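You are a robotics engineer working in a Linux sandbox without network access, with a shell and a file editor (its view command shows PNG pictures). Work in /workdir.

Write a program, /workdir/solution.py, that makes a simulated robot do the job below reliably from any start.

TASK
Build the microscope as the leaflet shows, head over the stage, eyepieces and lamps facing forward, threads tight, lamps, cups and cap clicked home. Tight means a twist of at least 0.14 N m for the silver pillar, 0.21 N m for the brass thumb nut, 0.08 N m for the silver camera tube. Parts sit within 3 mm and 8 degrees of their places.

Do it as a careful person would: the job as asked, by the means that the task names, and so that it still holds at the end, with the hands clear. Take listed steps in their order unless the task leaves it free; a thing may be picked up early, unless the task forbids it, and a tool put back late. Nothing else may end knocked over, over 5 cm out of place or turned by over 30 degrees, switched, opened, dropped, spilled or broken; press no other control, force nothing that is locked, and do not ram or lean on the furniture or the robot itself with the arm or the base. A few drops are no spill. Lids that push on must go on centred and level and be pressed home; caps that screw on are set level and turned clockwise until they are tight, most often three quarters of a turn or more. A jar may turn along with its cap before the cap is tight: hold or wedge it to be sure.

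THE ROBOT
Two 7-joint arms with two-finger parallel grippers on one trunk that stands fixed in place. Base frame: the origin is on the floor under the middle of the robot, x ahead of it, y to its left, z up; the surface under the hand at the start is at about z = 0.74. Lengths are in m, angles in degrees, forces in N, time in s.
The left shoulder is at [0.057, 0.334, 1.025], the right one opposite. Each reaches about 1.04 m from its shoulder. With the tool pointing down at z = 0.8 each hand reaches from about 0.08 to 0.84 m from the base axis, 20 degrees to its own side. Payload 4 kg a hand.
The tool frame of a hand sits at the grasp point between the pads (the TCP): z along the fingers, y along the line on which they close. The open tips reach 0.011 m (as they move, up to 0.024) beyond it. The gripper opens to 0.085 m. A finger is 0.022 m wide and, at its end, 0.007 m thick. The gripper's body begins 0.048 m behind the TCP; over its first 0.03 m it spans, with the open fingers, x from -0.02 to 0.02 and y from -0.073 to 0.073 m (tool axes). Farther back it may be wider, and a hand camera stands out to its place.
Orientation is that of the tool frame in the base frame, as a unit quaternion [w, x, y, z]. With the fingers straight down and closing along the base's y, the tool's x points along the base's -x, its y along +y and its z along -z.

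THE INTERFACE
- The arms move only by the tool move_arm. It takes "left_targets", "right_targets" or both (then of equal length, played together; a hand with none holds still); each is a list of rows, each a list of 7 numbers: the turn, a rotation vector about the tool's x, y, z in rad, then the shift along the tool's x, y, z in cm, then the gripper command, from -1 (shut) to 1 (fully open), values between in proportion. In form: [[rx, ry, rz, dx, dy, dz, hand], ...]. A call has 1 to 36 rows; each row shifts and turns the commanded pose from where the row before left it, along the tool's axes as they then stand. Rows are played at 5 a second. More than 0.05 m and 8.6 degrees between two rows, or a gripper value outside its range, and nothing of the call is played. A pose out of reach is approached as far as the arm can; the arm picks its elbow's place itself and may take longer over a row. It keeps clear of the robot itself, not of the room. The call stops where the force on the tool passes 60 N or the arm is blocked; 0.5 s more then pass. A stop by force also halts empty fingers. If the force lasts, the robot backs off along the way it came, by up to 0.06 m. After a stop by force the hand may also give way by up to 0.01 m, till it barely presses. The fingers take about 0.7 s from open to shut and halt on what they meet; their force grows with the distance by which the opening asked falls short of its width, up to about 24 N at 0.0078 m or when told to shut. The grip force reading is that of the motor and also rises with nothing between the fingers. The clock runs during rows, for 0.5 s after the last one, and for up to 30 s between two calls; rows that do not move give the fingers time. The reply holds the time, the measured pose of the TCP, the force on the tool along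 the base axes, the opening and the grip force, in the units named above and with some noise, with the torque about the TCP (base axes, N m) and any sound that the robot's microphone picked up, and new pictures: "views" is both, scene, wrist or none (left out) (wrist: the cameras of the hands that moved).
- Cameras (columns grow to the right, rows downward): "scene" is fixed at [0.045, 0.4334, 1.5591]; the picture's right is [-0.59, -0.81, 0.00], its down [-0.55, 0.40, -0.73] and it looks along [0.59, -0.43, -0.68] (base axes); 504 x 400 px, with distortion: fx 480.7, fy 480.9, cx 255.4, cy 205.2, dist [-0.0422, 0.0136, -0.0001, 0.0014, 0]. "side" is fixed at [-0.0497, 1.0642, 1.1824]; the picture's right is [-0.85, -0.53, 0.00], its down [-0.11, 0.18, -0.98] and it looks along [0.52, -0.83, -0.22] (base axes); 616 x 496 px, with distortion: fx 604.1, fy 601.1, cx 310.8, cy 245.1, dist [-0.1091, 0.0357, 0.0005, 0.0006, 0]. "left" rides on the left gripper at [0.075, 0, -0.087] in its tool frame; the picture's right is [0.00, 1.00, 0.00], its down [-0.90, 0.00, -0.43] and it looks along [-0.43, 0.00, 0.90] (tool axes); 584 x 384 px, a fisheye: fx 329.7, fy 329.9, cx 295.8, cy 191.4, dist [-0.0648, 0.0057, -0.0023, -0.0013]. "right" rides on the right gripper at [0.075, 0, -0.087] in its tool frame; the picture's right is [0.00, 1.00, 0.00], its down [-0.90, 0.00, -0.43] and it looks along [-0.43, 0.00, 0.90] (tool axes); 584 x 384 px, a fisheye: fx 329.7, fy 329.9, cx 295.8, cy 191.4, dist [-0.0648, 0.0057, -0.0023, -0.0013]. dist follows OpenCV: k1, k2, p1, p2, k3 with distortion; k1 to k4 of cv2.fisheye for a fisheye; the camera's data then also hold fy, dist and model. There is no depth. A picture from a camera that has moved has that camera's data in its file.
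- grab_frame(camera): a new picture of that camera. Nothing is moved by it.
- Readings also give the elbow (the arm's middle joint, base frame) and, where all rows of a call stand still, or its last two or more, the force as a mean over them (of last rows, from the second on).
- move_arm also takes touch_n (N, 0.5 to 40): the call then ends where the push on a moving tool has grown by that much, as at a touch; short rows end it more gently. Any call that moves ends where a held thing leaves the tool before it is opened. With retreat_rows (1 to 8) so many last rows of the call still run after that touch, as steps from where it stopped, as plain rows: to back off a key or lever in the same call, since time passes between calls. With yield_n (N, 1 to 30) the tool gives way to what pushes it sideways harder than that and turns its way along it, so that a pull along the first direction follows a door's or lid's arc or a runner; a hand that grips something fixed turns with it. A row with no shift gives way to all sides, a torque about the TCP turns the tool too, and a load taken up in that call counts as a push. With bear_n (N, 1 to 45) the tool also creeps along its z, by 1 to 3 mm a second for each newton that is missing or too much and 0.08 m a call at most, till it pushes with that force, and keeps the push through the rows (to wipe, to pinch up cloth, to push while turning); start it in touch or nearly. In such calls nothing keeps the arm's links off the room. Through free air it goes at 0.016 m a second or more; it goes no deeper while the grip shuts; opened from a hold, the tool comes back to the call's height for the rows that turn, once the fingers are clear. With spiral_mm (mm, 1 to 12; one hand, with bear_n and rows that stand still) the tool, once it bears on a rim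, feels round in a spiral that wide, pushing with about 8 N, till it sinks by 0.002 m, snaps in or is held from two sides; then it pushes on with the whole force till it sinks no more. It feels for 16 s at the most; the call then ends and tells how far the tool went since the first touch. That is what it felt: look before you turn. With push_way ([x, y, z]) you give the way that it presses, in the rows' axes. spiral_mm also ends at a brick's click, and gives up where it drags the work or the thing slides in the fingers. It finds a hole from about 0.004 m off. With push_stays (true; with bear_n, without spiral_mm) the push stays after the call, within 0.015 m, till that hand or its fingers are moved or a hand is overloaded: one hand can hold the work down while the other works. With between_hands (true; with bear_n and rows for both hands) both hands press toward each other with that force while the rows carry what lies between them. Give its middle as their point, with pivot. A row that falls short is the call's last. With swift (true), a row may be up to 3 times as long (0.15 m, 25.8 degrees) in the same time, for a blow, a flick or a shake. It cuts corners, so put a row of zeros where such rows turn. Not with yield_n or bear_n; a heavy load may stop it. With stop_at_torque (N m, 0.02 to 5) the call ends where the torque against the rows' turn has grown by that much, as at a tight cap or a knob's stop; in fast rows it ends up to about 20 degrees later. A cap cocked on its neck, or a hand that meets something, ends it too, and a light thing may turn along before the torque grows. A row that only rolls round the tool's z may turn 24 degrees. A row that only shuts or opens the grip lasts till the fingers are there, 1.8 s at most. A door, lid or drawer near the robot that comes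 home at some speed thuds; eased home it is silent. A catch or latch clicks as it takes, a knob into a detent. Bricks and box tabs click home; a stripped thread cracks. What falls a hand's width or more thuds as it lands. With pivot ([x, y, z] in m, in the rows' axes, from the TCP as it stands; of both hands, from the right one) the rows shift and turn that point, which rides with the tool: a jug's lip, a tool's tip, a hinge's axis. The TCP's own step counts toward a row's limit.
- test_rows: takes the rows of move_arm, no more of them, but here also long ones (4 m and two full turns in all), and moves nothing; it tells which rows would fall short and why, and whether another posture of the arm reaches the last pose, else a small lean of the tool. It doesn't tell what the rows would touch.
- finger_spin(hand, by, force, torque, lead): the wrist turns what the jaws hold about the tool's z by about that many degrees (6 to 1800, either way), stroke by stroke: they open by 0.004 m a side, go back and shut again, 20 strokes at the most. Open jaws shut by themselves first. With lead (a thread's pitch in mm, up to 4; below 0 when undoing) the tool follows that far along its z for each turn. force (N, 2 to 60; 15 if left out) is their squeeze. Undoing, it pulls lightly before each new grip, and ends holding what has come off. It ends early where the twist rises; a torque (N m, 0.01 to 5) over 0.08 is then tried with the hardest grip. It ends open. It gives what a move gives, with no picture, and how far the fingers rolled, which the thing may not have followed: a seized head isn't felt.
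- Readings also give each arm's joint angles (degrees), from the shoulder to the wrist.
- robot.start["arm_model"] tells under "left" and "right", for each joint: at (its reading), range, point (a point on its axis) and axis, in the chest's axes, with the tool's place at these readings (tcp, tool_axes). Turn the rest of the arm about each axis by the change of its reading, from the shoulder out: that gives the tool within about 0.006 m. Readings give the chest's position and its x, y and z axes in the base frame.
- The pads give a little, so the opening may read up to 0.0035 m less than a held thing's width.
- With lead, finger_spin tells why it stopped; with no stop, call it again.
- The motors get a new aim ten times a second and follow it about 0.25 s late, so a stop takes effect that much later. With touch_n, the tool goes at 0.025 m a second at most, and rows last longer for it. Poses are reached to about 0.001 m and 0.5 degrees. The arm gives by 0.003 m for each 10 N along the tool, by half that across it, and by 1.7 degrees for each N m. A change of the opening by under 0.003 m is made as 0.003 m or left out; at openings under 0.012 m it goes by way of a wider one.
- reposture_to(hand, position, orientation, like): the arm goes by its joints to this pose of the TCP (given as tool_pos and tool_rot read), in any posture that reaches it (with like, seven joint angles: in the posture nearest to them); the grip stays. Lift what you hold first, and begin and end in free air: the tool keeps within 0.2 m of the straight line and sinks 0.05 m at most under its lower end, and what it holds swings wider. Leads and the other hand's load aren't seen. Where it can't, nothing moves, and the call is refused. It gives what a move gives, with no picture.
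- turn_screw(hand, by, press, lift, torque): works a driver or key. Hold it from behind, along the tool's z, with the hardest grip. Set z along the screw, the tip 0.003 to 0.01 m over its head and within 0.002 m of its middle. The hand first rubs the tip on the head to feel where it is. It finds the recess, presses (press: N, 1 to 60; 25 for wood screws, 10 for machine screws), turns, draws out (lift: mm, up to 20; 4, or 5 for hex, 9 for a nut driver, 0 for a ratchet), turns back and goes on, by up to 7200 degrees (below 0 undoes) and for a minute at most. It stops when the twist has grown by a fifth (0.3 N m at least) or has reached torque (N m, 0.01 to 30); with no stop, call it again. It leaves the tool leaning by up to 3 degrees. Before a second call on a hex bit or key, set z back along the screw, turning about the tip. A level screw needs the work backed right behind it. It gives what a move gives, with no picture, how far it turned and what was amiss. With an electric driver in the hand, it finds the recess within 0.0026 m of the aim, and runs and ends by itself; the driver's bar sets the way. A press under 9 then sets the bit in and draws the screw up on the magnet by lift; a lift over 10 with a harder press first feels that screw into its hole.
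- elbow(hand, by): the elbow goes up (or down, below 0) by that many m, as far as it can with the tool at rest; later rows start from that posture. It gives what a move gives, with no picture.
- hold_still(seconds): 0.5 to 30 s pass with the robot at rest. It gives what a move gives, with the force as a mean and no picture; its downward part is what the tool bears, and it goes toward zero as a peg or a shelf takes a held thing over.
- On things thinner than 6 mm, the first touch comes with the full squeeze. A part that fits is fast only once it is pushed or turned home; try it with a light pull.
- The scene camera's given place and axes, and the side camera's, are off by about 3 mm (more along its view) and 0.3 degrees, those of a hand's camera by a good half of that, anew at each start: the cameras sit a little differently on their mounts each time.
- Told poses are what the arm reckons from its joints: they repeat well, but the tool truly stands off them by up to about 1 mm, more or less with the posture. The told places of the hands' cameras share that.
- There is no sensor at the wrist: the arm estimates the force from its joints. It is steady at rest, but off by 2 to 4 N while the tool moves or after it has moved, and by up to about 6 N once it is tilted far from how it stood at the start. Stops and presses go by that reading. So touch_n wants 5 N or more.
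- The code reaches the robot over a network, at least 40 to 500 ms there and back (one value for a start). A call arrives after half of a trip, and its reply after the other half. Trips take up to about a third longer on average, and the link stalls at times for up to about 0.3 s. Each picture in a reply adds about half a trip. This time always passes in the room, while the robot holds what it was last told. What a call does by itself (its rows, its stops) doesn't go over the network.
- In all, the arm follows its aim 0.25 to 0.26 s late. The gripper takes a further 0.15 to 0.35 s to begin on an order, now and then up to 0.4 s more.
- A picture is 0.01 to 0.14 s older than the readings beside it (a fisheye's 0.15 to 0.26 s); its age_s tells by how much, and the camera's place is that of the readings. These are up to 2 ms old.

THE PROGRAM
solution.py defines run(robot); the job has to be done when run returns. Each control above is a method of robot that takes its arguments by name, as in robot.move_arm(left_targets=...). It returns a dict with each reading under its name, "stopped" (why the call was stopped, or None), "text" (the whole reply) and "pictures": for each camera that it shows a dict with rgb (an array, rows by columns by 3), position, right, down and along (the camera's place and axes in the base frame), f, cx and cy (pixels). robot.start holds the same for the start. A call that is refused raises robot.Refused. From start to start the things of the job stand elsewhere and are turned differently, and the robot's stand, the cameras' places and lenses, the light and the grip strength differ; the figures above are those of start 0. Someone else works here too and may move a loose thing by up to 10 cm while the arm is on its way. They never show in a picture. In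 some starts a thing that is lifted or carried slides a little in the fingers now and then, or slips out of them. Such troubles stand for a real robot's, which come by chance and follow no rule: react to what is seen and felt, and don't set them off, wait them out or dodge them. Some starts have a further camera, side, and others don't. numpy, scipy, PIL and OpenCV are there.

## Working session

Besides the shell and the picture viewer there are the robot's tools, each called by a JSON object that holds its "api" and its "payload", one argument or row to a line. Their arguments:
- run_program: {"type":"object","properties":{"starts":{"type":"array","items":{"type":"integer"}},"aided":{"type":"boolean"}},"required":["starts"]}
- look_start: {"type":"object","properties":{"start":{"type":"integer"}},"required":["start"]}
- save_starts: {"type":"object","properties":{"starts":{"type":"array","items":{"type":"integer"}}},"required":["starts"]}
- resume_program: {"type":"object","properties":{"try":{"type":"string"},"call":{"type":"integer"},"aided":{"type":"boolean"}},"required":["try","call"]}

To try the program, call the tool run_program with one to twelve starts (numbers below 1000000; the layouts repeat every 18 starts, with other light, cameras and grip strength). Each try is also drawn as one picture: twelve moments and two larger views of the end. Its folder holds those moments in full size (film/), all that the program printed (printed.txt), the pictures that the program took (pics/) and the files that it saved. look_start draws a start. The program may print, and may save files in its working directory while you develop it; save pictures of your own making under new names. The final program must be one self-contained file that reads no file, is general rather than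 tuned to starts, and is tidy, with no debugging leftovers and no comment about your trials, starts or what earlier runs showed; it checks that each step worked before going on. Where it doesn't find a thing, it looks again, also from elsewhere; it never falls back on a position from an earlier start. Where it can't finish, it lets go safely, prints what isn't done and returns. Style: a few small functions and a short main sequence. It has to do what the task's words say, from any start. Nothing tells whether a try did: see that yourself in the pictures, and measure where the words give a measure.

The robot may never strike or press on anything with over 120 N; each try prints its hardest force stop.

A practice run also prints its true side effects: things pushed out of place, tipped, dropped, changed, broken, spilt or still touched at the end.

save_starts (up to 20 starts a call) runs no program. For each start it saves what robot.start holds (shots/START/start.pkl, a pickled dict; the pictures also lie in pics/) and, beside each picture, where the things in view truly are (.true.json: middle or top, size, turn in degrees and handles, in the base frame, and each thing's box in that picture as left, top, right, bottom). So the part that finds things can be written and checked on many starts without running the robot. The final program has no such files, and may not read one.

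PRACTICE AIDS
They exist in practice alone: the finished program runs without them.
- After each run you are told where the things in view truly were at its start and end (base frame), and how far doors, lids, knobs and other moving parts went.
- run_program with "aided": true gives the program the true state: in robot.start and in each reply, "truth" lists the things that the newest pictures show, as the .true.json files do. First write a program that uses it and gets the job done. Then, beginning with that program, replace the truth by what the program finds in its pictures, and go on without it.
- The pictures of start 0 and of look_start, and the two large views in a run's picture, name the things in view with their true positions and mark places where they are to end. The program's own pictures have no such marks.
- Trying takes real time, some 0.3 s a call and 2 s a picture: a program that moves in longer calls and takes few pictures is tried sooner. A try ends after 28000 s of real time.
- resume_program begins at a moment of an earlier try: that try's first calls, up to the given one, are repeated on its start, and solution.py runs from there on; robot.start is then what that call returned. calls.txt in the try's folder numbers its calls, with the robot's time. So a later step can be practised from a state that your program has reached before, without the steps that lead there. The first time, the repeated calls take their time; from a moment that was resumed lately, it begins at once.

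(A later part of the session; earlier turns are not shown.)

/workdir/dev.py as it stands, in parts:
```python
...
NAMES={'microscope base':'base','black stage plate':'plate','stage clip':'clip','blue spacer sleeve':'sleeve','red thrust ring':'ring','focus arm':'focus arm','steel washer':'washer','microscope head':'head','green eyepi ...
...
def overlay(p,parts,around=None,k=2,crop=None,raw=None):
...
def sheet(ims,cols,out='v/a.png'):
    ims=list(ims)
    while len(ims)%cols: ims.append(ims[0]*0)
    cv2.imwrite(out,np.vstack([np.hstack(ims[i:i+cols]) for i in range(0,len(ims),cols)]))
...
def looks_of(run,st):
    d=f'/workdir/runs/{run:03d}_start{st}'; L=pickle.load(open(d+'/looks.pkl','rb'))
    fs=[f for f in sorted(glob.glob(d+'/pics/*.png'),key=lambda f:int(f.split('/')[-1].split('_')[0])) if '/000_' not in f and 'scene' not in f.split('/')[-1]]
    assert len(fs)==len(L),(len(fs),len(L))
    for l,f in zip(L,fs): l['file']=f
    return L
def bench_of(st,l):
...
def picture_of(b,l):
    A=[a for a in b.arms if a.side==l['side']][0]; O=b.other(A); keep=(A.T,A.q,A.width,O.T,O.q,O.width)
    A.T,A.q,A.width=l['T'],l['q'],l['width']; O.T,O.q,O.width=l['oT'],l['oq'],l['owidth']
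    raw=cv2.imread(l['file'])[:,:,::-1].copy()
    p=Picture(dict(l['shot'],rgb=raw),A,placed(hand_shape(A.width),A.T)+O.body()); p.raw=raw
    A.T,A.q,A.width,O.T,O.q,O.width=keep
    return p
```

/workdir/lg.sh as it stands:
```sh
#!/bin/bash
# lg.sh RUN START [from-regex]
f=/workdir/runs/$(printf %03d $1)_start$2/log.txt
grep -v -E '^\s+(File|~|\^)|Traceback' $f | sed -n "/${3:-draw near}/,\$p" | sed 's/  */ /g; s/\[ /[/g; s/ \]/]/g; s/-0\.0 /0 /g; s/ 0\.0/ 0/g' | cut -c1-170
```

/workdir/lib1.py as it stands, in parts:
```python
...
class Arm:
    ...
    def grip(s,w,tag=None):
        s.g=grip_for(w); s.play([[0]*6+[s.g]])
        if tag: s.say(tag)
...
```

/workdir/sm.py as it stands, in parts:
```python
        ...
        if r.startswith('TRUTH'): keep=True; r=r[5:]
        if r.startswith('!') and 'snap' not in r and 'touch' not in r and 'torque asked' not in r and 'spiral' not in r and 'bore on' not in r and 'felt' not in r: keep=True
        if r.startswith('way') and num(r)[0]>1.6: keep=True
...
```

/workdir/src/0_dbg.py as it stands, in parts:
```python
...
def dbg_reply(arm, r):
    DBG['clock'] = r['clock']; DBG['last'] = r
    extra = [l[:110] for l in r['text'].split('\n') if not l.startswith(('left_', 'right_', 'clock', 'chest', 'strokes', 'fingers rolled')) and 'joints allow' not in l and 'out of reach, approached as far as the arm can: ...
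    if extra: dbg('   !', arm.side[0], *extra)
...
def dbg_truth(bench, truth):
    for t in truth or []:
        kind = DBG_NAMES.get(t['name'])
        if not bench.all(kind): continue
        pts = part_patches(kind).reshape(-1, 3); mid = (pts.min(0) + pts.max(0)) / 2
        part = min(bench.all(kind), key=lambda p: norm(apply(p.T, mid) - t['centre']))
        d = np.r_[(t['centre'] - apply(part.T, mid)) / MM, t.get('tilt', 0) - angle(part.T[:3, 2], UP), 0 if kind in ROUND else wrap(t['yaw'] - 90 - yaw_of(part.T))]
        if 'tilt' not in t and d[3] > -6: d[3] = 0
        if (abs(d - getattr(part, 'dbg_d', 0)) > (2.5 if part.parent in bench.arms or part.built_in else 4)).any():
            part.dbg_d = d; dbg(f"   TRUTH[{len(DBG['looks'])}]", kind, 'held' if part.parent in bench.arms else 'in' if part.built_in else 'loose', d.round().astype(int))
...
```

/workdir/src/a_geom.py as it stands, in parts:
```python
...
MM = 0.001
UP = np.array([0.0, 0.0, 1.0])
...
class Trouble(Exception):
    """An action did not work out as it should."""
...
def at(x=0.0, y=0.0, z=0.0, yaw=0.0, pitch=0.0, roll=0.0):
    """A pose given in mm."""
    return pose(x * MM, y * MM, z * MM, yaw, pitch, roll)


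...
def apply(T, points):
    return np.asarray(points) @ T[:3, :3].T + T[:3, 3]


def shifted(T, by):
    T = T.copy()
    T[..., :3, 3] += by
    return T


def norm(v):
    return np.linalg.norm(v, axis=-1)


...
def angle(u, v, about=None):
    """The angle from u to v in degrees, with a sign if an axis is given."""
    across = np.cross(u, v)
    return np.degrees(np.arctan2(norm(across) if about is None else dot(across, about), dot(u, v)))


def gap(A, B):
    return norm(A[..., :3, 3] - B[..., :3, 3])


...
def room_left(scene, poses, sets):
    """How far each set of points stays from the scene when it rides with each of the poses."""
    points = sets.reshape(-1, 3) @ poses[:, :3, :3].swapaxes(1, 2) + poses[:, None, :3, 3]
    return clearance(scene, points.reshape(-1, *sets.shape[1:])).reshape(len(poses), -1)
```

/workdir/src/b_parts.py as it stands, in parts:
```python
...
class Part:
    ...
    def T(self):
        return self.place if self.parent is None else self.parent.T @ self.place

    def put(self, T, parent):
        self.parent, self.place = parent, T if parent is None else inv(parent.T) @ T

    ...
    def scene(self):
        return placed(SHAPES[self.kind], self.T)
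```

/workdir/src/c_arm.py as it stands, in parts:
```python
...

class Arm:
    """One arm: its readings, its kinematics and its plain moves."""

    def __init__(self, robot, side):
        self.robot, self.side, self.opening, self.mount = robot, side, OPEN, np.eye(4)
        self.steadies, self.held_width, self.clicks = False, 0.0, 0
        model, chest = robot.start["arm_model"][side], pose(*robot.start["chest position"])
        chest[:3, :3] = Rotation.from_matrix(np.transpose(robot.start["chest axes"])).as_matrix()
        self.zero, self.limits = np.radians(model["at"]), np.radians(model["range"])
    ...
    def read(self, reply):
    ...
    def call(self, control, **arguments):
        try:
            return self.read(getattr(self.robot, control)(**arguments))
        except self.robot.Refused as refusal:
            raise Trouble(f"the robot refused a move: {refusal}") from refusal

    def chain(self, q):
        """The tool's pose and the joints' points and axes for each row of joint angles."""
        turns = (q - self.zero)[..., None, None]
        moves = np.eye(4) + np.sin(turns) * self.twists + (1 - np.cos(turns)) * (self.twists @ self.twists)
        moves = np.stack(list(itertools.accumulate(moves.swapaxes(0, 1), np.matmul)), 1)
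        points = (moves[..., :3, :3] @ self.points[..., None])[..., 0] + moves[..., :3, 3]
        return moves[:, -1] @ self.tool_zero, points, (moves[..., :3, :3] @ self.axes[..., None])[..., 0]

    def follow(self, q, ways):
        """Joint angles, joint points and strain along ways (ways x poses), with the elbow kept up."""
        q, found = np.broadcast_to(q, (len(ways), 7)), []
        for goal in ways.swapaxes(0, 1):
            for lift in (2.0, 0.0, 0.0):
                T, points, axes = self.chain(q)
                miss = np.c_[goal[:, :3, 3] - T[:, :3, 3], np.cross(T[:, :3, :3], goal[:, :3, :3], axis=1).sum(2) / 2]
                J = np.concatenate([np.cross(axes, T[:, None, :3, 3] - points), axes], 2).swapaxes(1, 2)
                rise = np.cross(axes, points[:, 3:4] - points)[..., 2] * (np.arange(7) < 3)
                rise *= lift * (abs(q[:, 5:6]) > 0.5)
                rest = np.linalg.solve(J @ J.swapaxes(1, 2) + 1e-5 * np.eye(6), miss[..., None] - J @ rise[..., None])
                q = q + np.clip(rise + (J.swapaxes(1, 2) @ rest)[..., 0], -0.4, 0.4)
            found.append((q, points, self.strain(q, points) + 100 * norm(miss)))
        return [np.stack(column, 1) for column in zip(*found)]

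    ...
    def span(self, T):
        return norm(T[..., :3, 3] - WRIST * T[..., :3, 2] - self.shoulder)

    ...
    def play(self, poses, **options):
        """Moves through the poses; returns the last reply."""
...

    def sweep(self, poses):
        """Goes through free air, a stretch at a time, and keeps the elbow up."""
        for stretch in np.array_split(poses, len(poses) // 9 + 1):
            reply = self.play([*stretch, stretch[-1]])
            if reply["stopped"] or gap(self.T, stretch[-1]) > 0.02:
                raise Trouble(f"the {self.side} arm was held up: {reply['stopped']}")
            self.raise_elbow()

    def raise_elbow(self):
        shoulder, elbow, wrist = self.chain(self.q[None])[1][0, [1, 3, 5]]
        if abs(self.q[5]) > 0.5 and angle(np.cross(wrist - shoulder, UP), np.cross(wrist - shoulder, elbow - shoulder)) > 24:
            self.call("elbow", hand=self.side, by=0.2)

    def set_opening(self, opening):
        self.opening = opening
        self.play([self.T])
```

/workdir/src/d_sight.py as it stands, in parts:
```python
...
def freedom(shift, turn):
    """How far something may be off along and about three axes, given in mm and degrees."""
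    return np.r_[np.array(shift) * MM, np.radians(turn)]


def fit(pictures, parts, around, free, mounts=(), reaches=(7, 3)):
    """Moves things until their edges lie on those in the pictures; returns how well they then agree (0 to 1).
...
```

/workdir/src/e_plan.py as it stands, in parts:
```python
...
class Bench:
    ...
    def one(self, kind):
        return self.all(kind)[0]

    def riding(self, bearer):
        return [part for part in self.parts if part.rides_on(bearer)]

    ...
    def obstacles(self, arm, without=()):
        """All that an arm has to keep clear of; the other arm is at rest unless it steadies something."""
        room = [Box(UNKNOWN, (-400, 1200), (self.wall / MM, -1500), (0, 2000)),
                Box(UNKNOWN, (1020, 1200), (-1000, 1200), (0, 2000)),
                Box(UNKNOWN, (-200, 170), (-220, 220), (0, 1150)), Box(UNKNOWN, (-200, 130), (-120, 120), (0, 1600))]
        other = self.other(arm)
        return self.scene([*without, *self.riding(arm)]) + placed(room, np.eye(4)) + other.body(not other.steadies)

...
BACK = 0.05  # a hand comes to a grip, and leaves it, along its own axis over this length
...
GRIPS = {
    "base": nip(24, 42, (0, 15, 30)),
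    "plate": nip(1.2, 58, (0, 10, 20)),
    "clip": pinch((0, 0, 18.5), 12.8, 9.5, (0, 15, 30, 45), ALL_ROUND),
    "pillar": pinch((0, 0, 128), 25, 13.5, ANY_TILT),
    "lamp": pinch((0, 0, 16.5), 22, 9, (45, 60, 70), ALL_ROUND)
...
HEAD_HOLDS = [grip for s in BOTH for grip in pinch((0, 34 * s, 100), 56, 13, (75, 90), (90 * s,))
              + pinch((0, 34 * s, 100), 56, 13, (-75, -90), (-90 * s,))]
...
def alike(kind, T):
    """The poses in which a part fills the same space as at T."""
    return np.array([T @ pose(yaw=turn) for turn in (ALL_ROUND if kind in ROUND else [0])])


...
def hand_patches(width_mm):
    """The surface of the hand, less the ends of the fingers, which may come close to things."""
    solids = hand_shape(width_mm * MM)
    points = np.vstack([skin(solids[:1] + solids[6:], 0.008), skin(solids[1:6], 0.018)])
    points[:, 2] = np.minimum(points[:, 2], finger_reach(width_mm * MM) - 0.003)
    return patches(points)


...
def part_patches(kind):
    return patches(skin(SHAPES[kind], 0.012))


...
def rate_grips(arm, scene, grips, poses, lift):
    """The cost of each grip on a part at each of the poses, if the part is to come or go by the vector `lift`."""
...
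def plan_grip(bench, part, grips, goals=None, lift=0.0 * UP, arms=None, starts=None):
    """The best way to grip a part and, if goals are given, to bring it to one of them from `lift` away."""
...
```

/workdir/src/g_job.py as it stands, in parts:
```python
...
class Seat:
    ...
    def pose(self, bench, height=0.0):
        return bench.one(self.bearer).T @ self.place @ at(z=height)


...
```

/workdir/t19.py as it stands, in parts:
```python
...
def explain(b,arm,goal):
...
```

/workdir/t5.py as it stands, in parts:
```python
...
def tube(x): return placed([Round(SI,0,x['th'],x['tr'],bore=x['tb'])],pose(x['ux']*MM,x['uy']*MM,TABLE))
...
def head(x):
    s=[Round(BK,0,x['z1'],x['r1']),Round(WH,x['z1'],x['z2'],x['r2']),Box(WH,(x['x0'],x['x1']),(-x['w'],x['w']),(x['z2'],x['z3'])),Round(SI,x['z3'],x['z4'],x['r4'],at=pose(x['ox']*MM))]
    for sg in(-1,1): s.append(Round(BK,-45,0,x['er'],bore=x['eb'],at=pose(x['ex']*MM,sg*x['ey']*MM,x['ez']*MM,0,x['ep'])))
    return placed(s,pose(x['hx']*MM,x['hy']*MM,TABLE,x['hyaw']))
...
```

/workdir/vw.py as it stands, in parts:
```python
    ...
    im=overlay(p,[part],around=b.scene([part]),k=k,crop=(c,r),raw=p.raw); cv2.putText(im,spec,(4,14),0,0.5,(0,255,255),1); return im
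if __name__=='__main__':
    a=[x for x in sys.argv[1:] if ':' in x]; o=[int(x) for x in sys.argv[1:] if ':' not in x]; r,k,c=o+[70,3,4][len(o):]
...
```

```bash
cd /workdir && sed -i "s/and 'out of reach, approached/and 'hardest press' not in l and 'stops so far' not in l and 'out of reach, approached/" src/0_dbg.py && sed -i "s/if 'tilt' not in t and d\[3\] > -6: d\[3\] = 0/d[2] += 3 * (kind == 'base')/" src/0_dbg.py && cat > t24.py <<'EOF'
from dev import *
import dev
dev.dbg=lambda *a:None
def pairs(run,st):
    L=looks_of(run,st); ref={}
    for i,l in enumerate(L):
        held=[k for k,p in enumerate(l['parts']) if p[2]==l['side']]
        if not held: ref={k:v for k,v in ref.items() if isinstance(l['parts'][k][2],str)} if l['parts'] else {}; continue
        k=held[0]
        if k not in ref: ref[k]=i
        else: yield L,ref[k],i,k
def true_shift(l,part):
    pts=part_patches(part.kind).reshape(-1,3); mid=apply(part.T,(pts.min(0)+pts.max(0))/2)
    c=[(np.array(t['centre'])-mid,t.get('tilt',0)) for t in l['truth'] or [] if NAMES.get(t['name'])==part.kind]
    return min(c,key=lambda d:norm(d[0])) if c else (np.full(3,np.nan),0)
def data(run,st):
    for L,r,i,k in pairs(run,st):
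        b0,A0=bench_of(st,L[r]); b,A=bench_of(st,L[i]); b.parts[k].place=b0.parts[k].place
        yield r,i,(b0,A0,b0.parts[k],picture_of(b0,L[r])),(b,A,b.parts[k],picture_of(b,L[i])),true_shift(L[i],b.parts[k])
if __name__=='__main__':
  for st in map(int,sys.argv[2:]):
    for r,i,(b0,A0,p0,pic0),(b,A,p,pic),(d,tilt) in data(int(sys.argv[1]),st):
        a0=fit([pic0],[p0],b0.scene([p0]),[(p0,A0.T,freedom((1,.3,1),(.3,1,.3)))],reaches=(6,3)); place=p0.place
        prof=[]
        for s in range(-4,17):
            p.put(shifted(A.T@place,-s*MM*UP),A); prof.append(fit([pic],[p],b.scene([p]),[(p,A.T,freedom((.1,.1,.1),(0,.3,0)))],reaches=(3,)))
        prof=np.array(prof); k=prof.argmax()
        print(st,i,p.kind[:6],f'ref {a0:.2f} at0 {prof[3:6].max():.2f} best {prof[k]:.2f} @{k-4}','true',np.nan_to_num(d*1e3,nan=99).round().astype(int)) if abs(k-4)>1 or norm(d)>0.003 or prof[3:6].max()<0.6*a0 else print(end='.')
EOF
(python3 t24.py 25 101 102 > v/o0.txt 2>&1 &  python3 t24.py 25 103 104 > v/o1.txt 2>&1; wait); cat v/o0.txt v/o1.txt; grep -h -i -E "spiral|felt|bore" runs/025*/log.txt | cut -d' ' -f2- | sed 's/[0-9.]\+/N/g' | sort | uniq -c
```

```text
.101 27 clip ref 0.37 at0 0.18 best 0.18 @-1 true [1 0 0]
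..101 38 pillar ref 0.27 at0 0.28 best 0.32 @2 true [0 1 0]
.101 51 lamp ref 0.47 at0 0.13 best 0.24 @7 true [-2  1 -1]
..101 58 sleeve ref 0.29 at0 0.27 best 0.28 @-3 true [0 0 0]
.......101 93 head ref 0.27 at0 0.06 best 0.24 @7 true [ 1  0 -8]
101 94 head ref 0.27 at0 0.06 best 0.23 @7 true [ 1 -1 -8]
101 99 tube ref 0.43 at0 0.15 best 0.16 @3 true [99 99 99]
101 100 tube ref 0.43 at0 0.21 best 0.21 @0 true [99 99 99]
......102 37 pillar ref 0.20 at0 0.26 best 0.30 @2 true [0 1 0]
102 38 pillar ref 0.20 at0 0.19 best 0.21 @2 true [ 0  1 -1]
.............102 107 tube ref 0.37 at0 0.22 best 0.22 @0 true [99 99 99]
........................103 96 tube ref 0.10 at0 0.08 best 0.16 @8 true [99 99 99]
103 97 tube ref 0.10 at0 0.11 best 0.21 @3 true [99 99 99]
....104 37 clip ref 0.25 at0 0.28 best 0.50 @14 true [ 0  0 -1]
104 42 pillar ref 0.36 at0 0.35 best 0.36 @-2 true [0 0 0]
..104 60 sleeve ref 0.42 at0 0.34 best 0.43 @3 true [-1 -1 -1]
104 61 sleeve ref 0.42 at0 0.34 best 0.43 @3 true [-1 -1 -1]
104 62 sleeve ref 0.42 at0 0.33 best 0.40 @3 true [-1 -1 -1]
104 63 sleeve ref 0.42 at0 0.36 best 0.45 @3 true [-1  0  0]
104 64 sleeve ref 0.42 at0 0.30 best 0.40 @3 true [-1 -1 -1]
........104 116 tube ref 0.40 at0 0.15 best 0.15 @0 true [99 99 99]
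104 117 tube ref 0.40 at0 0.20 best 0.20 @0 true [99 99 99]
104 118 tube ref 0.40 at0 0.19 best 0.22 @-3 true [99 99 99]
```

```bash
cd /workdir && grep -h ' ! ' runs/025*/log.txt | grep -v -E "hardest|snap" | cut -d'!' -f2- | cut -c4- | sed 's/[0-9.]\+/N/g' | sort | uniq -c | sort -rn | head -12; for s in 101 102 103 104; do awk '/STEP/{printf "%s%s", (n>1?line"\n":""), ""; line=$3; n=0} /short/{line=line" "$3; n++} END{print ""}' runs/025_start$s/log.txt | tr '\n' ';'; echo; done; ./lg.sh 25 102 'STEP tube' | head -24
```

```text
     14 stopped: the twist at the wrist rose to the torque asked for
      3 the right tool went since the first touch: [-N, -N, -N]
      2 the right tool went since the first touch: [N, N, -N] stopped in row N (right hand): it sank and bears again, or is held from two sides; the commanded pose is now t
      2 the right tool went since the first touch: [-N, N, -N]
      2 the right tool went since the first touch: [-N, -N, N]
      2 the left tool went since the first touch: [N, N, -N]
      2 the left tool went since the first touch: [-N, N, -N] stopped in row N (left hand): it sank and bears again, or is held from two sides; the commanded pose is now th
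      2 stopped in row N (left hand): the held thing left the tool; the commanded pose is now the measured one
      1 the right tool went since the first touch: [N, N, -N]
      1 the right tool went since the first touch: [N, -N, -N]
      1 the left tool went since the first touch: [N, N, -N] stopped in row N (left hand): it sank and bears again, or is held from two sides; the commanded pose is now th
      1 the left tool went since the first touch: [N, -N, -N] stopped in row N (left hand): it sank and bears again, or is held from two sides; the commanded pose is now th
clip 12.8 -0.4;sleeve 147.5 16.5 0.3;ring 4.1 -3.8;focus 45.7 -0.8;head 49.7 1.7;tube 7.7 3.5 1.7;;
pillar 4.6 6.7 -0.8;nut 18.0 0.6;head 47.4 0.9;tube 8.8 6.6 5.2;;
focus 15.4 -1.3;nut 19.2 1.1;head 47.9 1.4;tube 4.3 0.6;;
clip 8.0 -4.9;sleeve 148.1 0.6;cap 4.6 3.0;head 47.7 0.9;tube 9.2 -1.6;;
1438 STEP tube
1438 plan tube right cost 0.4 tilt 15 z [0.18 0.18 -0.97] x [0.68 0.68 0.26]
1449 TRUTH[104] head in [-1 -1 1 0 0]
1449 sight[104] tube 0.37 0.39 : -0.7 -0.1 0 | 0 0 0 : -0.1 0.2 0 | 0 0 -0.0
1452 sight[105] tube 0.40 0.39 : -0.2 0.8 0 | 0 0 0 : 0 0 0 | 0 0 -0.0
1462 grasp w 29.1 of 29.0 F [-0.7 0.7 0.4]
1462 in hand[106] [0.43] 0.9 0 -0.5 | 0 -2.5 0 w 29.1
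1474 in hand[107] [0.31 0.29 0.25 0.22 0.2 0.16] 2.8 0 -2.6 | 0 -3.1 0 w 29.1
1474 SLID tube -0.7 0 2.5 | 0 -0.6 0
1474 sight[107] head 0.58 0.48 : 0.2 -0.1 0 | 0 0 0 : 0 0 -0.1 | 0 0 0.1
1480 in hand[108] [0.35 0.37 0.35 0.18 0.15 0.12] -0.2 0 0.4 | 0 -1.5 0 w 29.1
1480 short 8.8 F [-0.8 1.1 0.8] -0.1 0.2 8.8 | -0.2 0 0.2
1498 ! r the right tool went since the first touch: [-0.0043, -0.0006, -0.0034]
1500 TRUTH[109] head in [-1 -6 1 1 10]
1500 in hand[109] [0.45 0.42 0.34 0.18 0.12 01] 2.0 0.1 -2.2 | 0 -2.5 0 w 29.1
1500 SLID tube -0.8 0 1.9 | 0 0 0
1500 short 6.6 F [-0.6 0.7 2.] -0.7 -2.8 6.6 | 0.9 -0.9 -0.3
1518 ! r the right tool went since the first touch: [-0.0004, 0007, -0.0011]
1520 TRUTH[110] focus arm in [0 -3 0 0 2]
1520 TRUTH[110] head in [0 -8 1 0 19]
1520 in hand[110] [0.47 0.42 0.42 0.26 0.11 -0.] 1.4 0 -1.7 | 0 -3.4 0 w 28.8
1520 short 5.2 F [0.4 1.5 1.6] -1.3 -2.1 5.2 | 1.0 -0.5 -0.7
1522 TROUBLE the tube does not go on
1528 STEP tube
```

```bash
cd /workdir && sed -i "s/if r.startswith('!') and 'snap' not in r/if r.startswith('!') and 'hardest' not in r[:14] and 'since the first' not in r and 'snap' not in r/" sm.py && N=99 python3 sm.py 25 101 | tail -n +30; N=99 python3 sm.py 25 104 | tail -n +31; grep -h "leant" runs/025_start103/log.txt | cut -c1-330
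```

```text
1227 tube: [100] head in [0 1 0 0 0] 
1246 tube: [101] focus arm in [0 -4 1 0 4] 
1246 tube: [101] head in [1 -9 0 1 10] 
1267 tube: [102] head in [2 -12 0 0 19] 
1280 tube: [103] focus arm in [0 -1 1 0 2] 
1280 tube: [103] head in [1 -4 0 0 15] 
1282 tube: [104] head in [1 -2 0 0 11] 
1302 tube: [105] head in [-1 -2 0 2 1] 
1430 tube: [107] head in [0 1 -1 0 2] 
1430 tube: tight -0.1 -0.1 -2.3 | 0 0.0 0.0 
1521 eyepiece: [116] head in [1 1 1 0 -1] 
1558 eyepiece: ! r stopped in row 3 (right hand): the held thing left the tool; the commanded pose is now the measured one 
1558 eyepiece: TROUBLE a part slipped out of the right hand 
1562 eyepiece: find_again eyepiece [0.747 -0.474 0.74] 
1567 eyepiece: [121] eyepiece loose [82 14 0 180 0] 
1572 eyepiece: eyepiece [0.829 -0.46 0.79] -180 tilt 180 [0.51 0.19 0.15] 
1574 eyepiece: set aside eyepiece 
1574 eyepiece: TROUBLE no hand can take the eyepiece where it is 
1580 eyepiece: set aside eyepiece 
1580 eyepiece: TROUBLE no hand can take the eyepiece where it is 
1586 eyepiece: set aside eyepiece 
1586 eyepiece: TROUBLE no hand can take the eyepiece where it is 
1592 eyepiece: set aside eyepiece 
1592 eyepiece: TROUBLE no hand can take the eyepiece where it is 
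1597 eyepiece: set aside eyepiece 
1597 eyepiece: TROUBLE no hand can take the eyepiece where it is 
1597 eyepiece: [123] eyepiece loose [0 0 0 0 0] 
786 focus arm: way l risk 1.87 legs [2, 8, 8, 2] 
788 focus arm: ! l stopped in row 3 (left hand): the held thing left the tool; the commanded pose is now the measured one 
788 focus arm: TROUBLE a part slipped out of the left hand 
797 focus arm: find_again focus arm [0.617 0.259 0.74] 
804 focus arm: [74] focus arm loose [-124 -1 0 0 175] 
813 focus arm: focus arm [0.621 0.253 0.74] 175 tilt 0 [0.67 0.66 0.4] 
822 focus arm: [77] focus arm loose [0 -1 0 0 0] 
836 focus arm: way l risk 1.80 legs [2, 8, 8, 2] 
1186 nut: [94] focus arm in [-1 6 2 0 -6] 
1197 cap: [95] focus arm in [0 -1 2 0 0] 
1219 cap: SLID cap -0.4 0 2.5 | 0 -1.0 0 
1258 head: ! l stopped in row 7 (left hand): the held thing left the tool; the commanded pose is now the measured one 
1258 head: TROUBLE a part slipped out of the left hand 
1267 head: find_again head [0.664 0.433 0.74] 
1271 head: [104] head loose [-18 -13 0 0 -143] 
1284 head: head [0.66 0.425 0.74] -143 tilt 0 [0.47 0.47 0.15] 
1296 head: [107] head loose [0 0 0 0 0] 
1319 head: SLID head -0.1 -4.0 -0.2 | -1.8 0 -1.7 
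1336 head: [112] head in [0 -3 0 0 2] 
1367 tube: SLID tube -0.4 0 3.5 | 0 2.2 0.0 
1392 tube: [118] focus arm in [-1 -4 0 0 3] 
1392 tube: [118] head in [0 -8 -1 1 7] 
1392 tube: SLID tube -0.7 0.1 -5.0 | 0 2.8 0.0 
1408 tube: [120] focus arm in [0 0 0 0 0] 
1408 tube: [120] head in [0 -2 -1 0 5] 
1411 tube: [121] base in [-2 3 -3 0 0] 
1411 tube: [121] plate in [-2 3 0 0 0] 
1411 tube: [121] clip in [-3 2 -2 0 -1] 
1411 tube: [121] clip in [-3 3 0 0 -1] 
1411 tube: [121] washer in [-3 2 1 0 0] 
1411 tube: [121] lamp in [-2 2 2 0 0] 
1411 tube: [121] lamp in [-2 3 1 0 0] 
1411 tube: [121] pillar in [-2 2 1 0 0] 
1425 tube: TROUBLE no hand reaches the tube from above x5
1451 tube: ! r right hand out of reach, approached as far as the arm can: row 2 (row 2: joint 6 at its end (1 is at the s 
1453 tube: TROUBLE no hand reaches the tube from above 
1453 tube: [122] sleeve in [-2 3 0 0 0] 
1453 tube: [122] ring in [-2 3 2 0 0] 
1453 tube: [122] head in [-1 1 0 1 -1] 
775    ! r the right upper arm leant on something, up to 70 N hardest press of base, trunk or arm so far: 69 N stops so far: 1 stopped in row 8 (right hand): the arm was blocked (upper arm on something outside); the commanded pose is now
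```

```bash
cd /workdir && cat > t25.py <<'EOF'
from dev import *
L=looks_of(25,103)
i=max(k for k,l in enumerate(L) if l['clock']<775); l=L[i]; b,A=bench_of(13,l); R=b.arms[0]
print(i,l['clock'],l['side'],'right q',np.degrees(R.q).round(),R.T[:3,3],'wall',b.wall, 'leaflet',b.one('leaflet').T[:3,3])
for l in L[i+1:i+2]: print(l['clock'],l['side'],np.degrees(l['q']).round(),l['T'][:3,3],np.degrees(l['oq']).round(), b.arms[0].chain(l['q'][None] if l['side']=='right' else l['oq'][None])[1][0,3])
ys=[(round(l['clock']),round(b.arms[0].chain((l['q'] if l['side']=='right' else l['oq'])[None])[1][0,3,1],2)) for l in L]; print(sorted(ys,key=lambda y:y[1])[:5])
im=cv2.imread('runs/025_start103/pics/000_scene.png'); im2=cv2.imread(sorted(glob.glob('runs/025_start103/film/*'))[-1]); cv2.imwrite('v/a.png',np.hstack([im,cv2.resize(im2,(640,im.shape[0]))]))
EOF
python3 t25.py; ./lg.sh 25 103 'STEP washer' | grep -v hardest | head -6;  awk '$2>755 && $2<790' runs/025_start103/calls.txt | tr '\n' ';'
```

```text
67 764.3 left right q [-19.  13. -22.  90.   5.  78.  -4.] [ 0.45 -0.34  1.06] wall -0.54 leaflet [0.83 0.07 0.74]
793.4 right [-22.  43. -20.  83.  -8.  59. 101.] [ 0.59 -0.33  0.87] [ 2. 11.  3. 91. -1. 78.  2.] [ 0.32 -0.44  1.33]
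[(793, np.float64(-0.44)), (796, np.float64(-0.44)), (806, np.float64(-0.44)), (597, np.float64(-0.36)), (600, np.float64(-0.36))]
764 STEP washer
764 plan washer right cost 2.0 tilt 20 z [0. 0.34 -0.94] x [0.01 0.94 0.34]
775 TROUBLE the right arm was held up: stopped in row 8 (right hand): the arm was blocked (upper arm on something outside); the commanded pose is now the measured one
784 STEP washer
784 plan washer right cost 2.0 tilt 20 z [0. 0.34 -0.94] x [0.01 0.94 0.34]
793 sight[68] washer 0.60 0.64 : 0 0.4 0 | 0 0 0 : -0.1 0.1 0 | 0 0 0
383 759.5 s move_arm;384 760.4 s move_arm;385 762.6 s move_arm;386 764.3 s move_arm;387 764.5 s grab_frame;388 767.0 s move_arm;389 769.0 s move_arm;390 770.1 s move_arm;391 772.5 s move_arm;392 775.4 s move_arm;393 777.1 s hold_still;394 778.0 s move_arm;395 779.7 s move_arm;396 781.4 s hold_still;397 782.3 s move_arm;398 784.0 s move_arm;399 785.5 s move_arm;400 786.6 s move_arm;401 787.8 s move_arm;402 789.5 s elbow;
```

View /workdir/v/a.png

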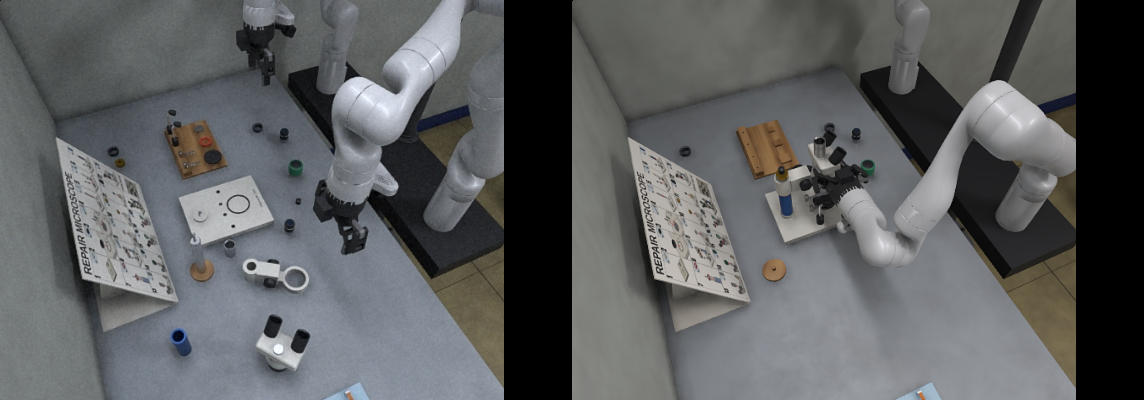

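```bash
cd /workdir && python3 - <<'EOF'
s=open('src/c_arm.py').read()
s=s.replace('''    def follow(self, q, ways):
        """Joint angles, joint points and strain along ways (ways x poses), with the elbow kept up."""''','''    def follow(self, q, ways, elbow_up=True):
        """Joint angles, joint points and strain along ways (ways x poses)."""''')
s=s.replace("for lift in (2.0, 0.0, 0.0):","for lift in (2.0 * elbow_up, 0.0, 0.0):")
a=s.index("    def sweep("); b=s.index("    def set_opening")
s=s[:a]+'''    def sweep(self, poses):
        """Goes through free air, and stops to raise the elbow wherever that has swung out."""
        while len(poses):
            swing = elbow_swing(self.follow(self.q, poses[None], elbow_up=False)[1][0])
            stretch, poses = np.split(poses, [np.append(np.flatnonzero(swing[3:] > 17) + 3, len(poses))[0]])
            reply = self.play([*stretch, stretch[-1]])
            if reply["stopped"] or gap(self.T, stretch[-1]) > 0.02:
                raise Trouble(f"the {self.side} arm was held up: {reply['stopped']}")
            if abs(self.q[5]) > 0.5 and elbow_swing(self.chain(self.q[None])[1])[0] > 10:
                self.call("elbow", hand=self.side, by=0.2)

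'''+s[b:]
s=s.replace('''class Arm:''','''def elbow_swing(joints):
    """By how many degrees the elbow leans out of the upright plane through shoulder and wrist, in each posture."""
    along, out = joints[:, 5] - joints[:, 1], joints[:, 3] - joints[:, 1]
    return angle(np.cross(along, UP), np.cross(along, out))


class Arm:''')
open('src/c_arm.py','w').write(s)
EOF
cat > t26.py <<'EOF'
from dev import *
from t19 import explain
L=looks_of(25,101); b,A=bench_of(11,L[52]); A.opening=A.width; print('lamp',np.degrees(A.q).round(),A.T[:3,3],A.T[:3,2],A.T[:3,0]); explain(b,A,A.rest)
EOF
python3 t26.py | head -9; cat > t27.py <<'EOF'
from dev import *
for st,i in ((103,-1),(104,-2)):
    L=looks_of(25,st); b,A=bench_of(st,L[i]); R,Lf=b.arms; Lf.steadies=True; tube=b.one('tube'); print(st,tube.T[:3,3],'left',Lf.T[:3,3],Lf.T[:3,2],Lf.T[:3,0],np.degrees(Lf.q).round())
    g=[g for g in GRIPS['tube'] if g.T[2,2]<-.999][0]; tools=alike('tube',tube.T)@g.T; scene=b.obstacles(R,[tube])
    print(' span',R.span(tools[0]),R.span(tools[0]@pose(z=-BACK)))
    print(' hand',(room_left(scene,tools,hand_patches(41)).min(1)*1e3).round())
    print(' rate',rate_grips(R,scene,[g],alike('tube',tube.T),0*UP).round(1))
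EOF
python3 t27.py
```

```text
lamp [  68.   54.   28.   93.   34.   48. -122.] [ 0.54 -0.09  0.82] [ 0.5  -0.53 -0.68] [ 0.46 -0.51  0.73]
[10] False risk 3.26 strain 0.15 at 4 [ 40.  26.   6. 106.  34.  49. -86.] hand 2 link 13
[51] True risk 100.00 strain 100.00 at 9 [  57.   40.   17.  101.   39.   47. -175.] hand -4 link 13
[3, 10] False risk 2.69 strain 0.13 at 0 [  66.   53.   25.   93.   37.   49. -125.] hand 2 link 13
[3, 51] True risk 100.00 strain 100.00 at 13 [  55.   33.   15.   98.   37.   55. -174.] hand 2 link 13
[4, 10] False risk 2.93 strain 0.13 at 0 [  66.   53.   25.   93.   37.   49. -125.] hand 8 link 6
[4, 51] True risk 100.00 strain 100.00 at 15 [  54.   28.   15.   95.   34.   61. -174.] hand 8 link 3
[6, 10] False risk 3.54 strain 0.13 at 0 [  66.   53.   25.   93.   37.   49. -125.] hand 7 link -0
[6, 51] True risk 100.00 strain 100.00 at 18 [  54.   24.   15.   91.   32.   67. -174.] hand 7 link -0
103 [0.55 0.06 0.96] left [0.52 0.14 0.96] [ 0.24 -0.93 -0.26] [-0.06  0.25 -0.97] [-17.  43.  -3. 117. -84.  74. -21.]
 span 0.6929673794659277 0.7157179553398452
 hand [16. 11. 10.  9.  9. 10. 12.  9.  9.  9.  9. 11. 16. 11. 10.  9.  9. 10. 12.  9.  9.  9.  9. 11.]
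 rate [[1.  1.  1.1 1.1 1.1 1.1 1.  1.1 1.2 1.1 1.1 1.1 inf inf inf 2.7 1.1 1.  1.  1.1 1.2 1.1 1.1 1. ]]
104 [0.53 0.09 0.96] left [0.5  0.22 0.97] [ 0.11 -0.96 -0.25] [-0.03  0.25 -0.97] [-30.  45.  -7. 106. -64.  81. -29.]
 span 0.694514919989439 0.7171330368538676
 hand [11.  9.  8.  8.  9. 10. 15. 11.  9.  8.  8.  9. 11.  9.  8.  8.  9. 10. 15. 11.  9.  8.  8.  9.]
 rate [[1.1 1.2 1.3 1.2 1.1 1.1 1.  1.1 1.1 1.2 1.2 1.1 1.1 1.2 1.3 1.2 1.2 1.1 inf inf inf inf 2.1 1.1]]
```

```bash
cd /workdir && cat > t27.py <<'EOF'
from dev import *
L=looks_of(25,103); b,A=bench_of(103,L[-1]); R,Lf=b.arms; head=b.one('head')
plan=plan_grip(b,head,HEAD_HOLDS,arms=[Lf]); head.parent.place, head.place = at(-75, 0, 129), at(115, 0, -28)
T=head.T@plan.grip.T; Lf.q=Lf.follow(Lf.q,np.array([[T]*8]))[0][0,-1]; Lf.T=T; Lf.width=0.056; Lf.steadies=True
tube=b.one('tube'); g=[g for g in GRIPS['tube'] if g.T[2,2]<-.999][0]; tools=alike('tube',tube.T)@g.T; scene=b.obstacles(R,[tube])
print(tube.T[:3,3],' span',R.span(tools[0]),R.span(tools[0]@pose(z=-BACK)))
print(' hand',(room_left(scene,tools,hand_patches(41)).min(1)*1e3).round())
ims=[]
for st,i in ((104,61),(101,57),(103,93)):
    L=looks_of(25,st); b,A=bench_of(st,L[i]); p=picture_of(b,L[i]); ims.append(overlay(p,b.riding(b.one('base'))+b.riding(A),k=1,raw=p.raw))
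sheet(ims,3)
EOF
python3 t27.py
```

```text
[0.55 0.07 0.96]  span 0.6991496133822872 0.7217289745991079
 hand [16. 11. 10.  9.  9. 10. 12.  9.  9.  9.  9. 11. 16. 11. 10.  9.  9. 10. 12.  9.  9.  9.  9. 11.]
```

View /workdir/v/a.png

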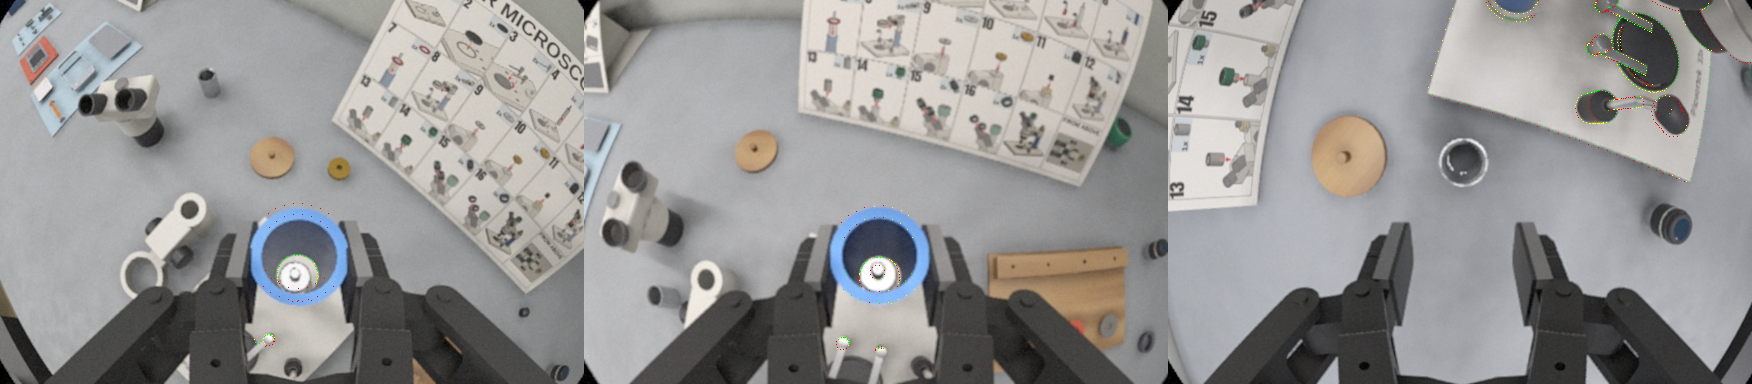

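```bash
cd /workdir && for s in 101 102 103 104; do ./lg.sh 25 $s | awk '/STEP/{st=$3} (st=="head"||st=="pillar"||st=="tube"||st=="nut") && /short|since the first|SLID|plan.*tilt/{print st, $0}' | sed 's/! . the [a-z]* tool went since the first touch:/went/; s/stopped in.*/STOP/; s/F \[[^]]*\]//; s/cost [0-9.]* //' | grep -v -E "^(nut|pillar|tube) [0-9]+ plan" | cut -d' ' -f1,3- | cut -c1-75 | grep -E "^(head|pillar)" ; echo; done
```

```text
pillar SLID pillar 0.7 0 -2.9 | 0 -0.2 -0.0
pillar short -2.4  0.2 -0.9 -2.4 | -0.2 -0.1 0.4
head plan head left tilt 0 z [-0. -0. -1.] x [1. 0. -0.]
head SLID head -0.1 -3.7 -6.9 | -1.6 0 -1.2
head short 49.7  0 -0.8 49.7 | -0.3 0.1 -0.2
head went [0.0007, -0.0012, -0.0467] STOP
head short 1.7  0.1 -1.3 1.7 | -1.1 -0.1 -0.3

pillar SLID pillar -5.3 0 -3.0 | 0 2.2 -0.0
pillar short 4.6  0.6 1.0 4.6 | 0.4 -0.4 0.2
pillar went [-0.0007, -0.0002, -0.0011]
pillar SLID pillar -2.0 0 3.4 | 0 0.6 -0.0
pillar short 6.7  -1.3 -0.5 6.7 | 0.2 0.4 0.2
pillar went [0.0018, 0004, -0.0076] STOP
pillar short -0.8  -1.3 -0.3 -0.8 | -0.3 0.1 0.2
head plan head left tilt 75 z [0.38 -0.89 -0.26] x [0.1 -0.24 0.97]
head plan head right tilt 0 z [0. -0. -1.] x [-0.74 0.67 -0.]
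head short 47.4  0.6 -0.4 47.4 | -0.1 -0.2 -0.0
head went [-0.0018, -0.0002, 0002]
head short 0.9  0.8 0.2 0.9 | 0 0.7 3.8

pillar short 0.4  -0.1 0.4 0.4 | 0 0 0.3
head plan head left tilt 0 z [-0. 0. -1.] x [0.61 -0.79 -0.]
head SLID head -0.1 -4.7 -0.2 | -2.0 0 -1.8
head short 47.9  0.2 -2.2 47.9 | -0.2 0.1 0
head went [0.0007, -0.0015, -0.0462] hardest press of base, trunk or arm so
head short 1.4  0 -2.6 1.4 | -1.5 0.1 0

pillar short 0.8  -1.3 -0.1 0.8 | 0 0.6 -0.1
head plan head left tilt 0 z [-0. 0. -1.] x [0.63 -0.78 -0.]
head plan head left tilt 0 z [-0. 0. -1.] x [0.61 -0.79 -0.]
head SLID head -0.1 -4.0 -0.2 | -1.8 0 -1.7
head short 47.7  1.2 -1.3 47.7 | -0.1 -0.6 0.1
head went [-0.0007, -0.0012, -0.0462] STOP
head short 0.9  -0.2 2.0 0.9 | 0.4 0.4 0.1
```

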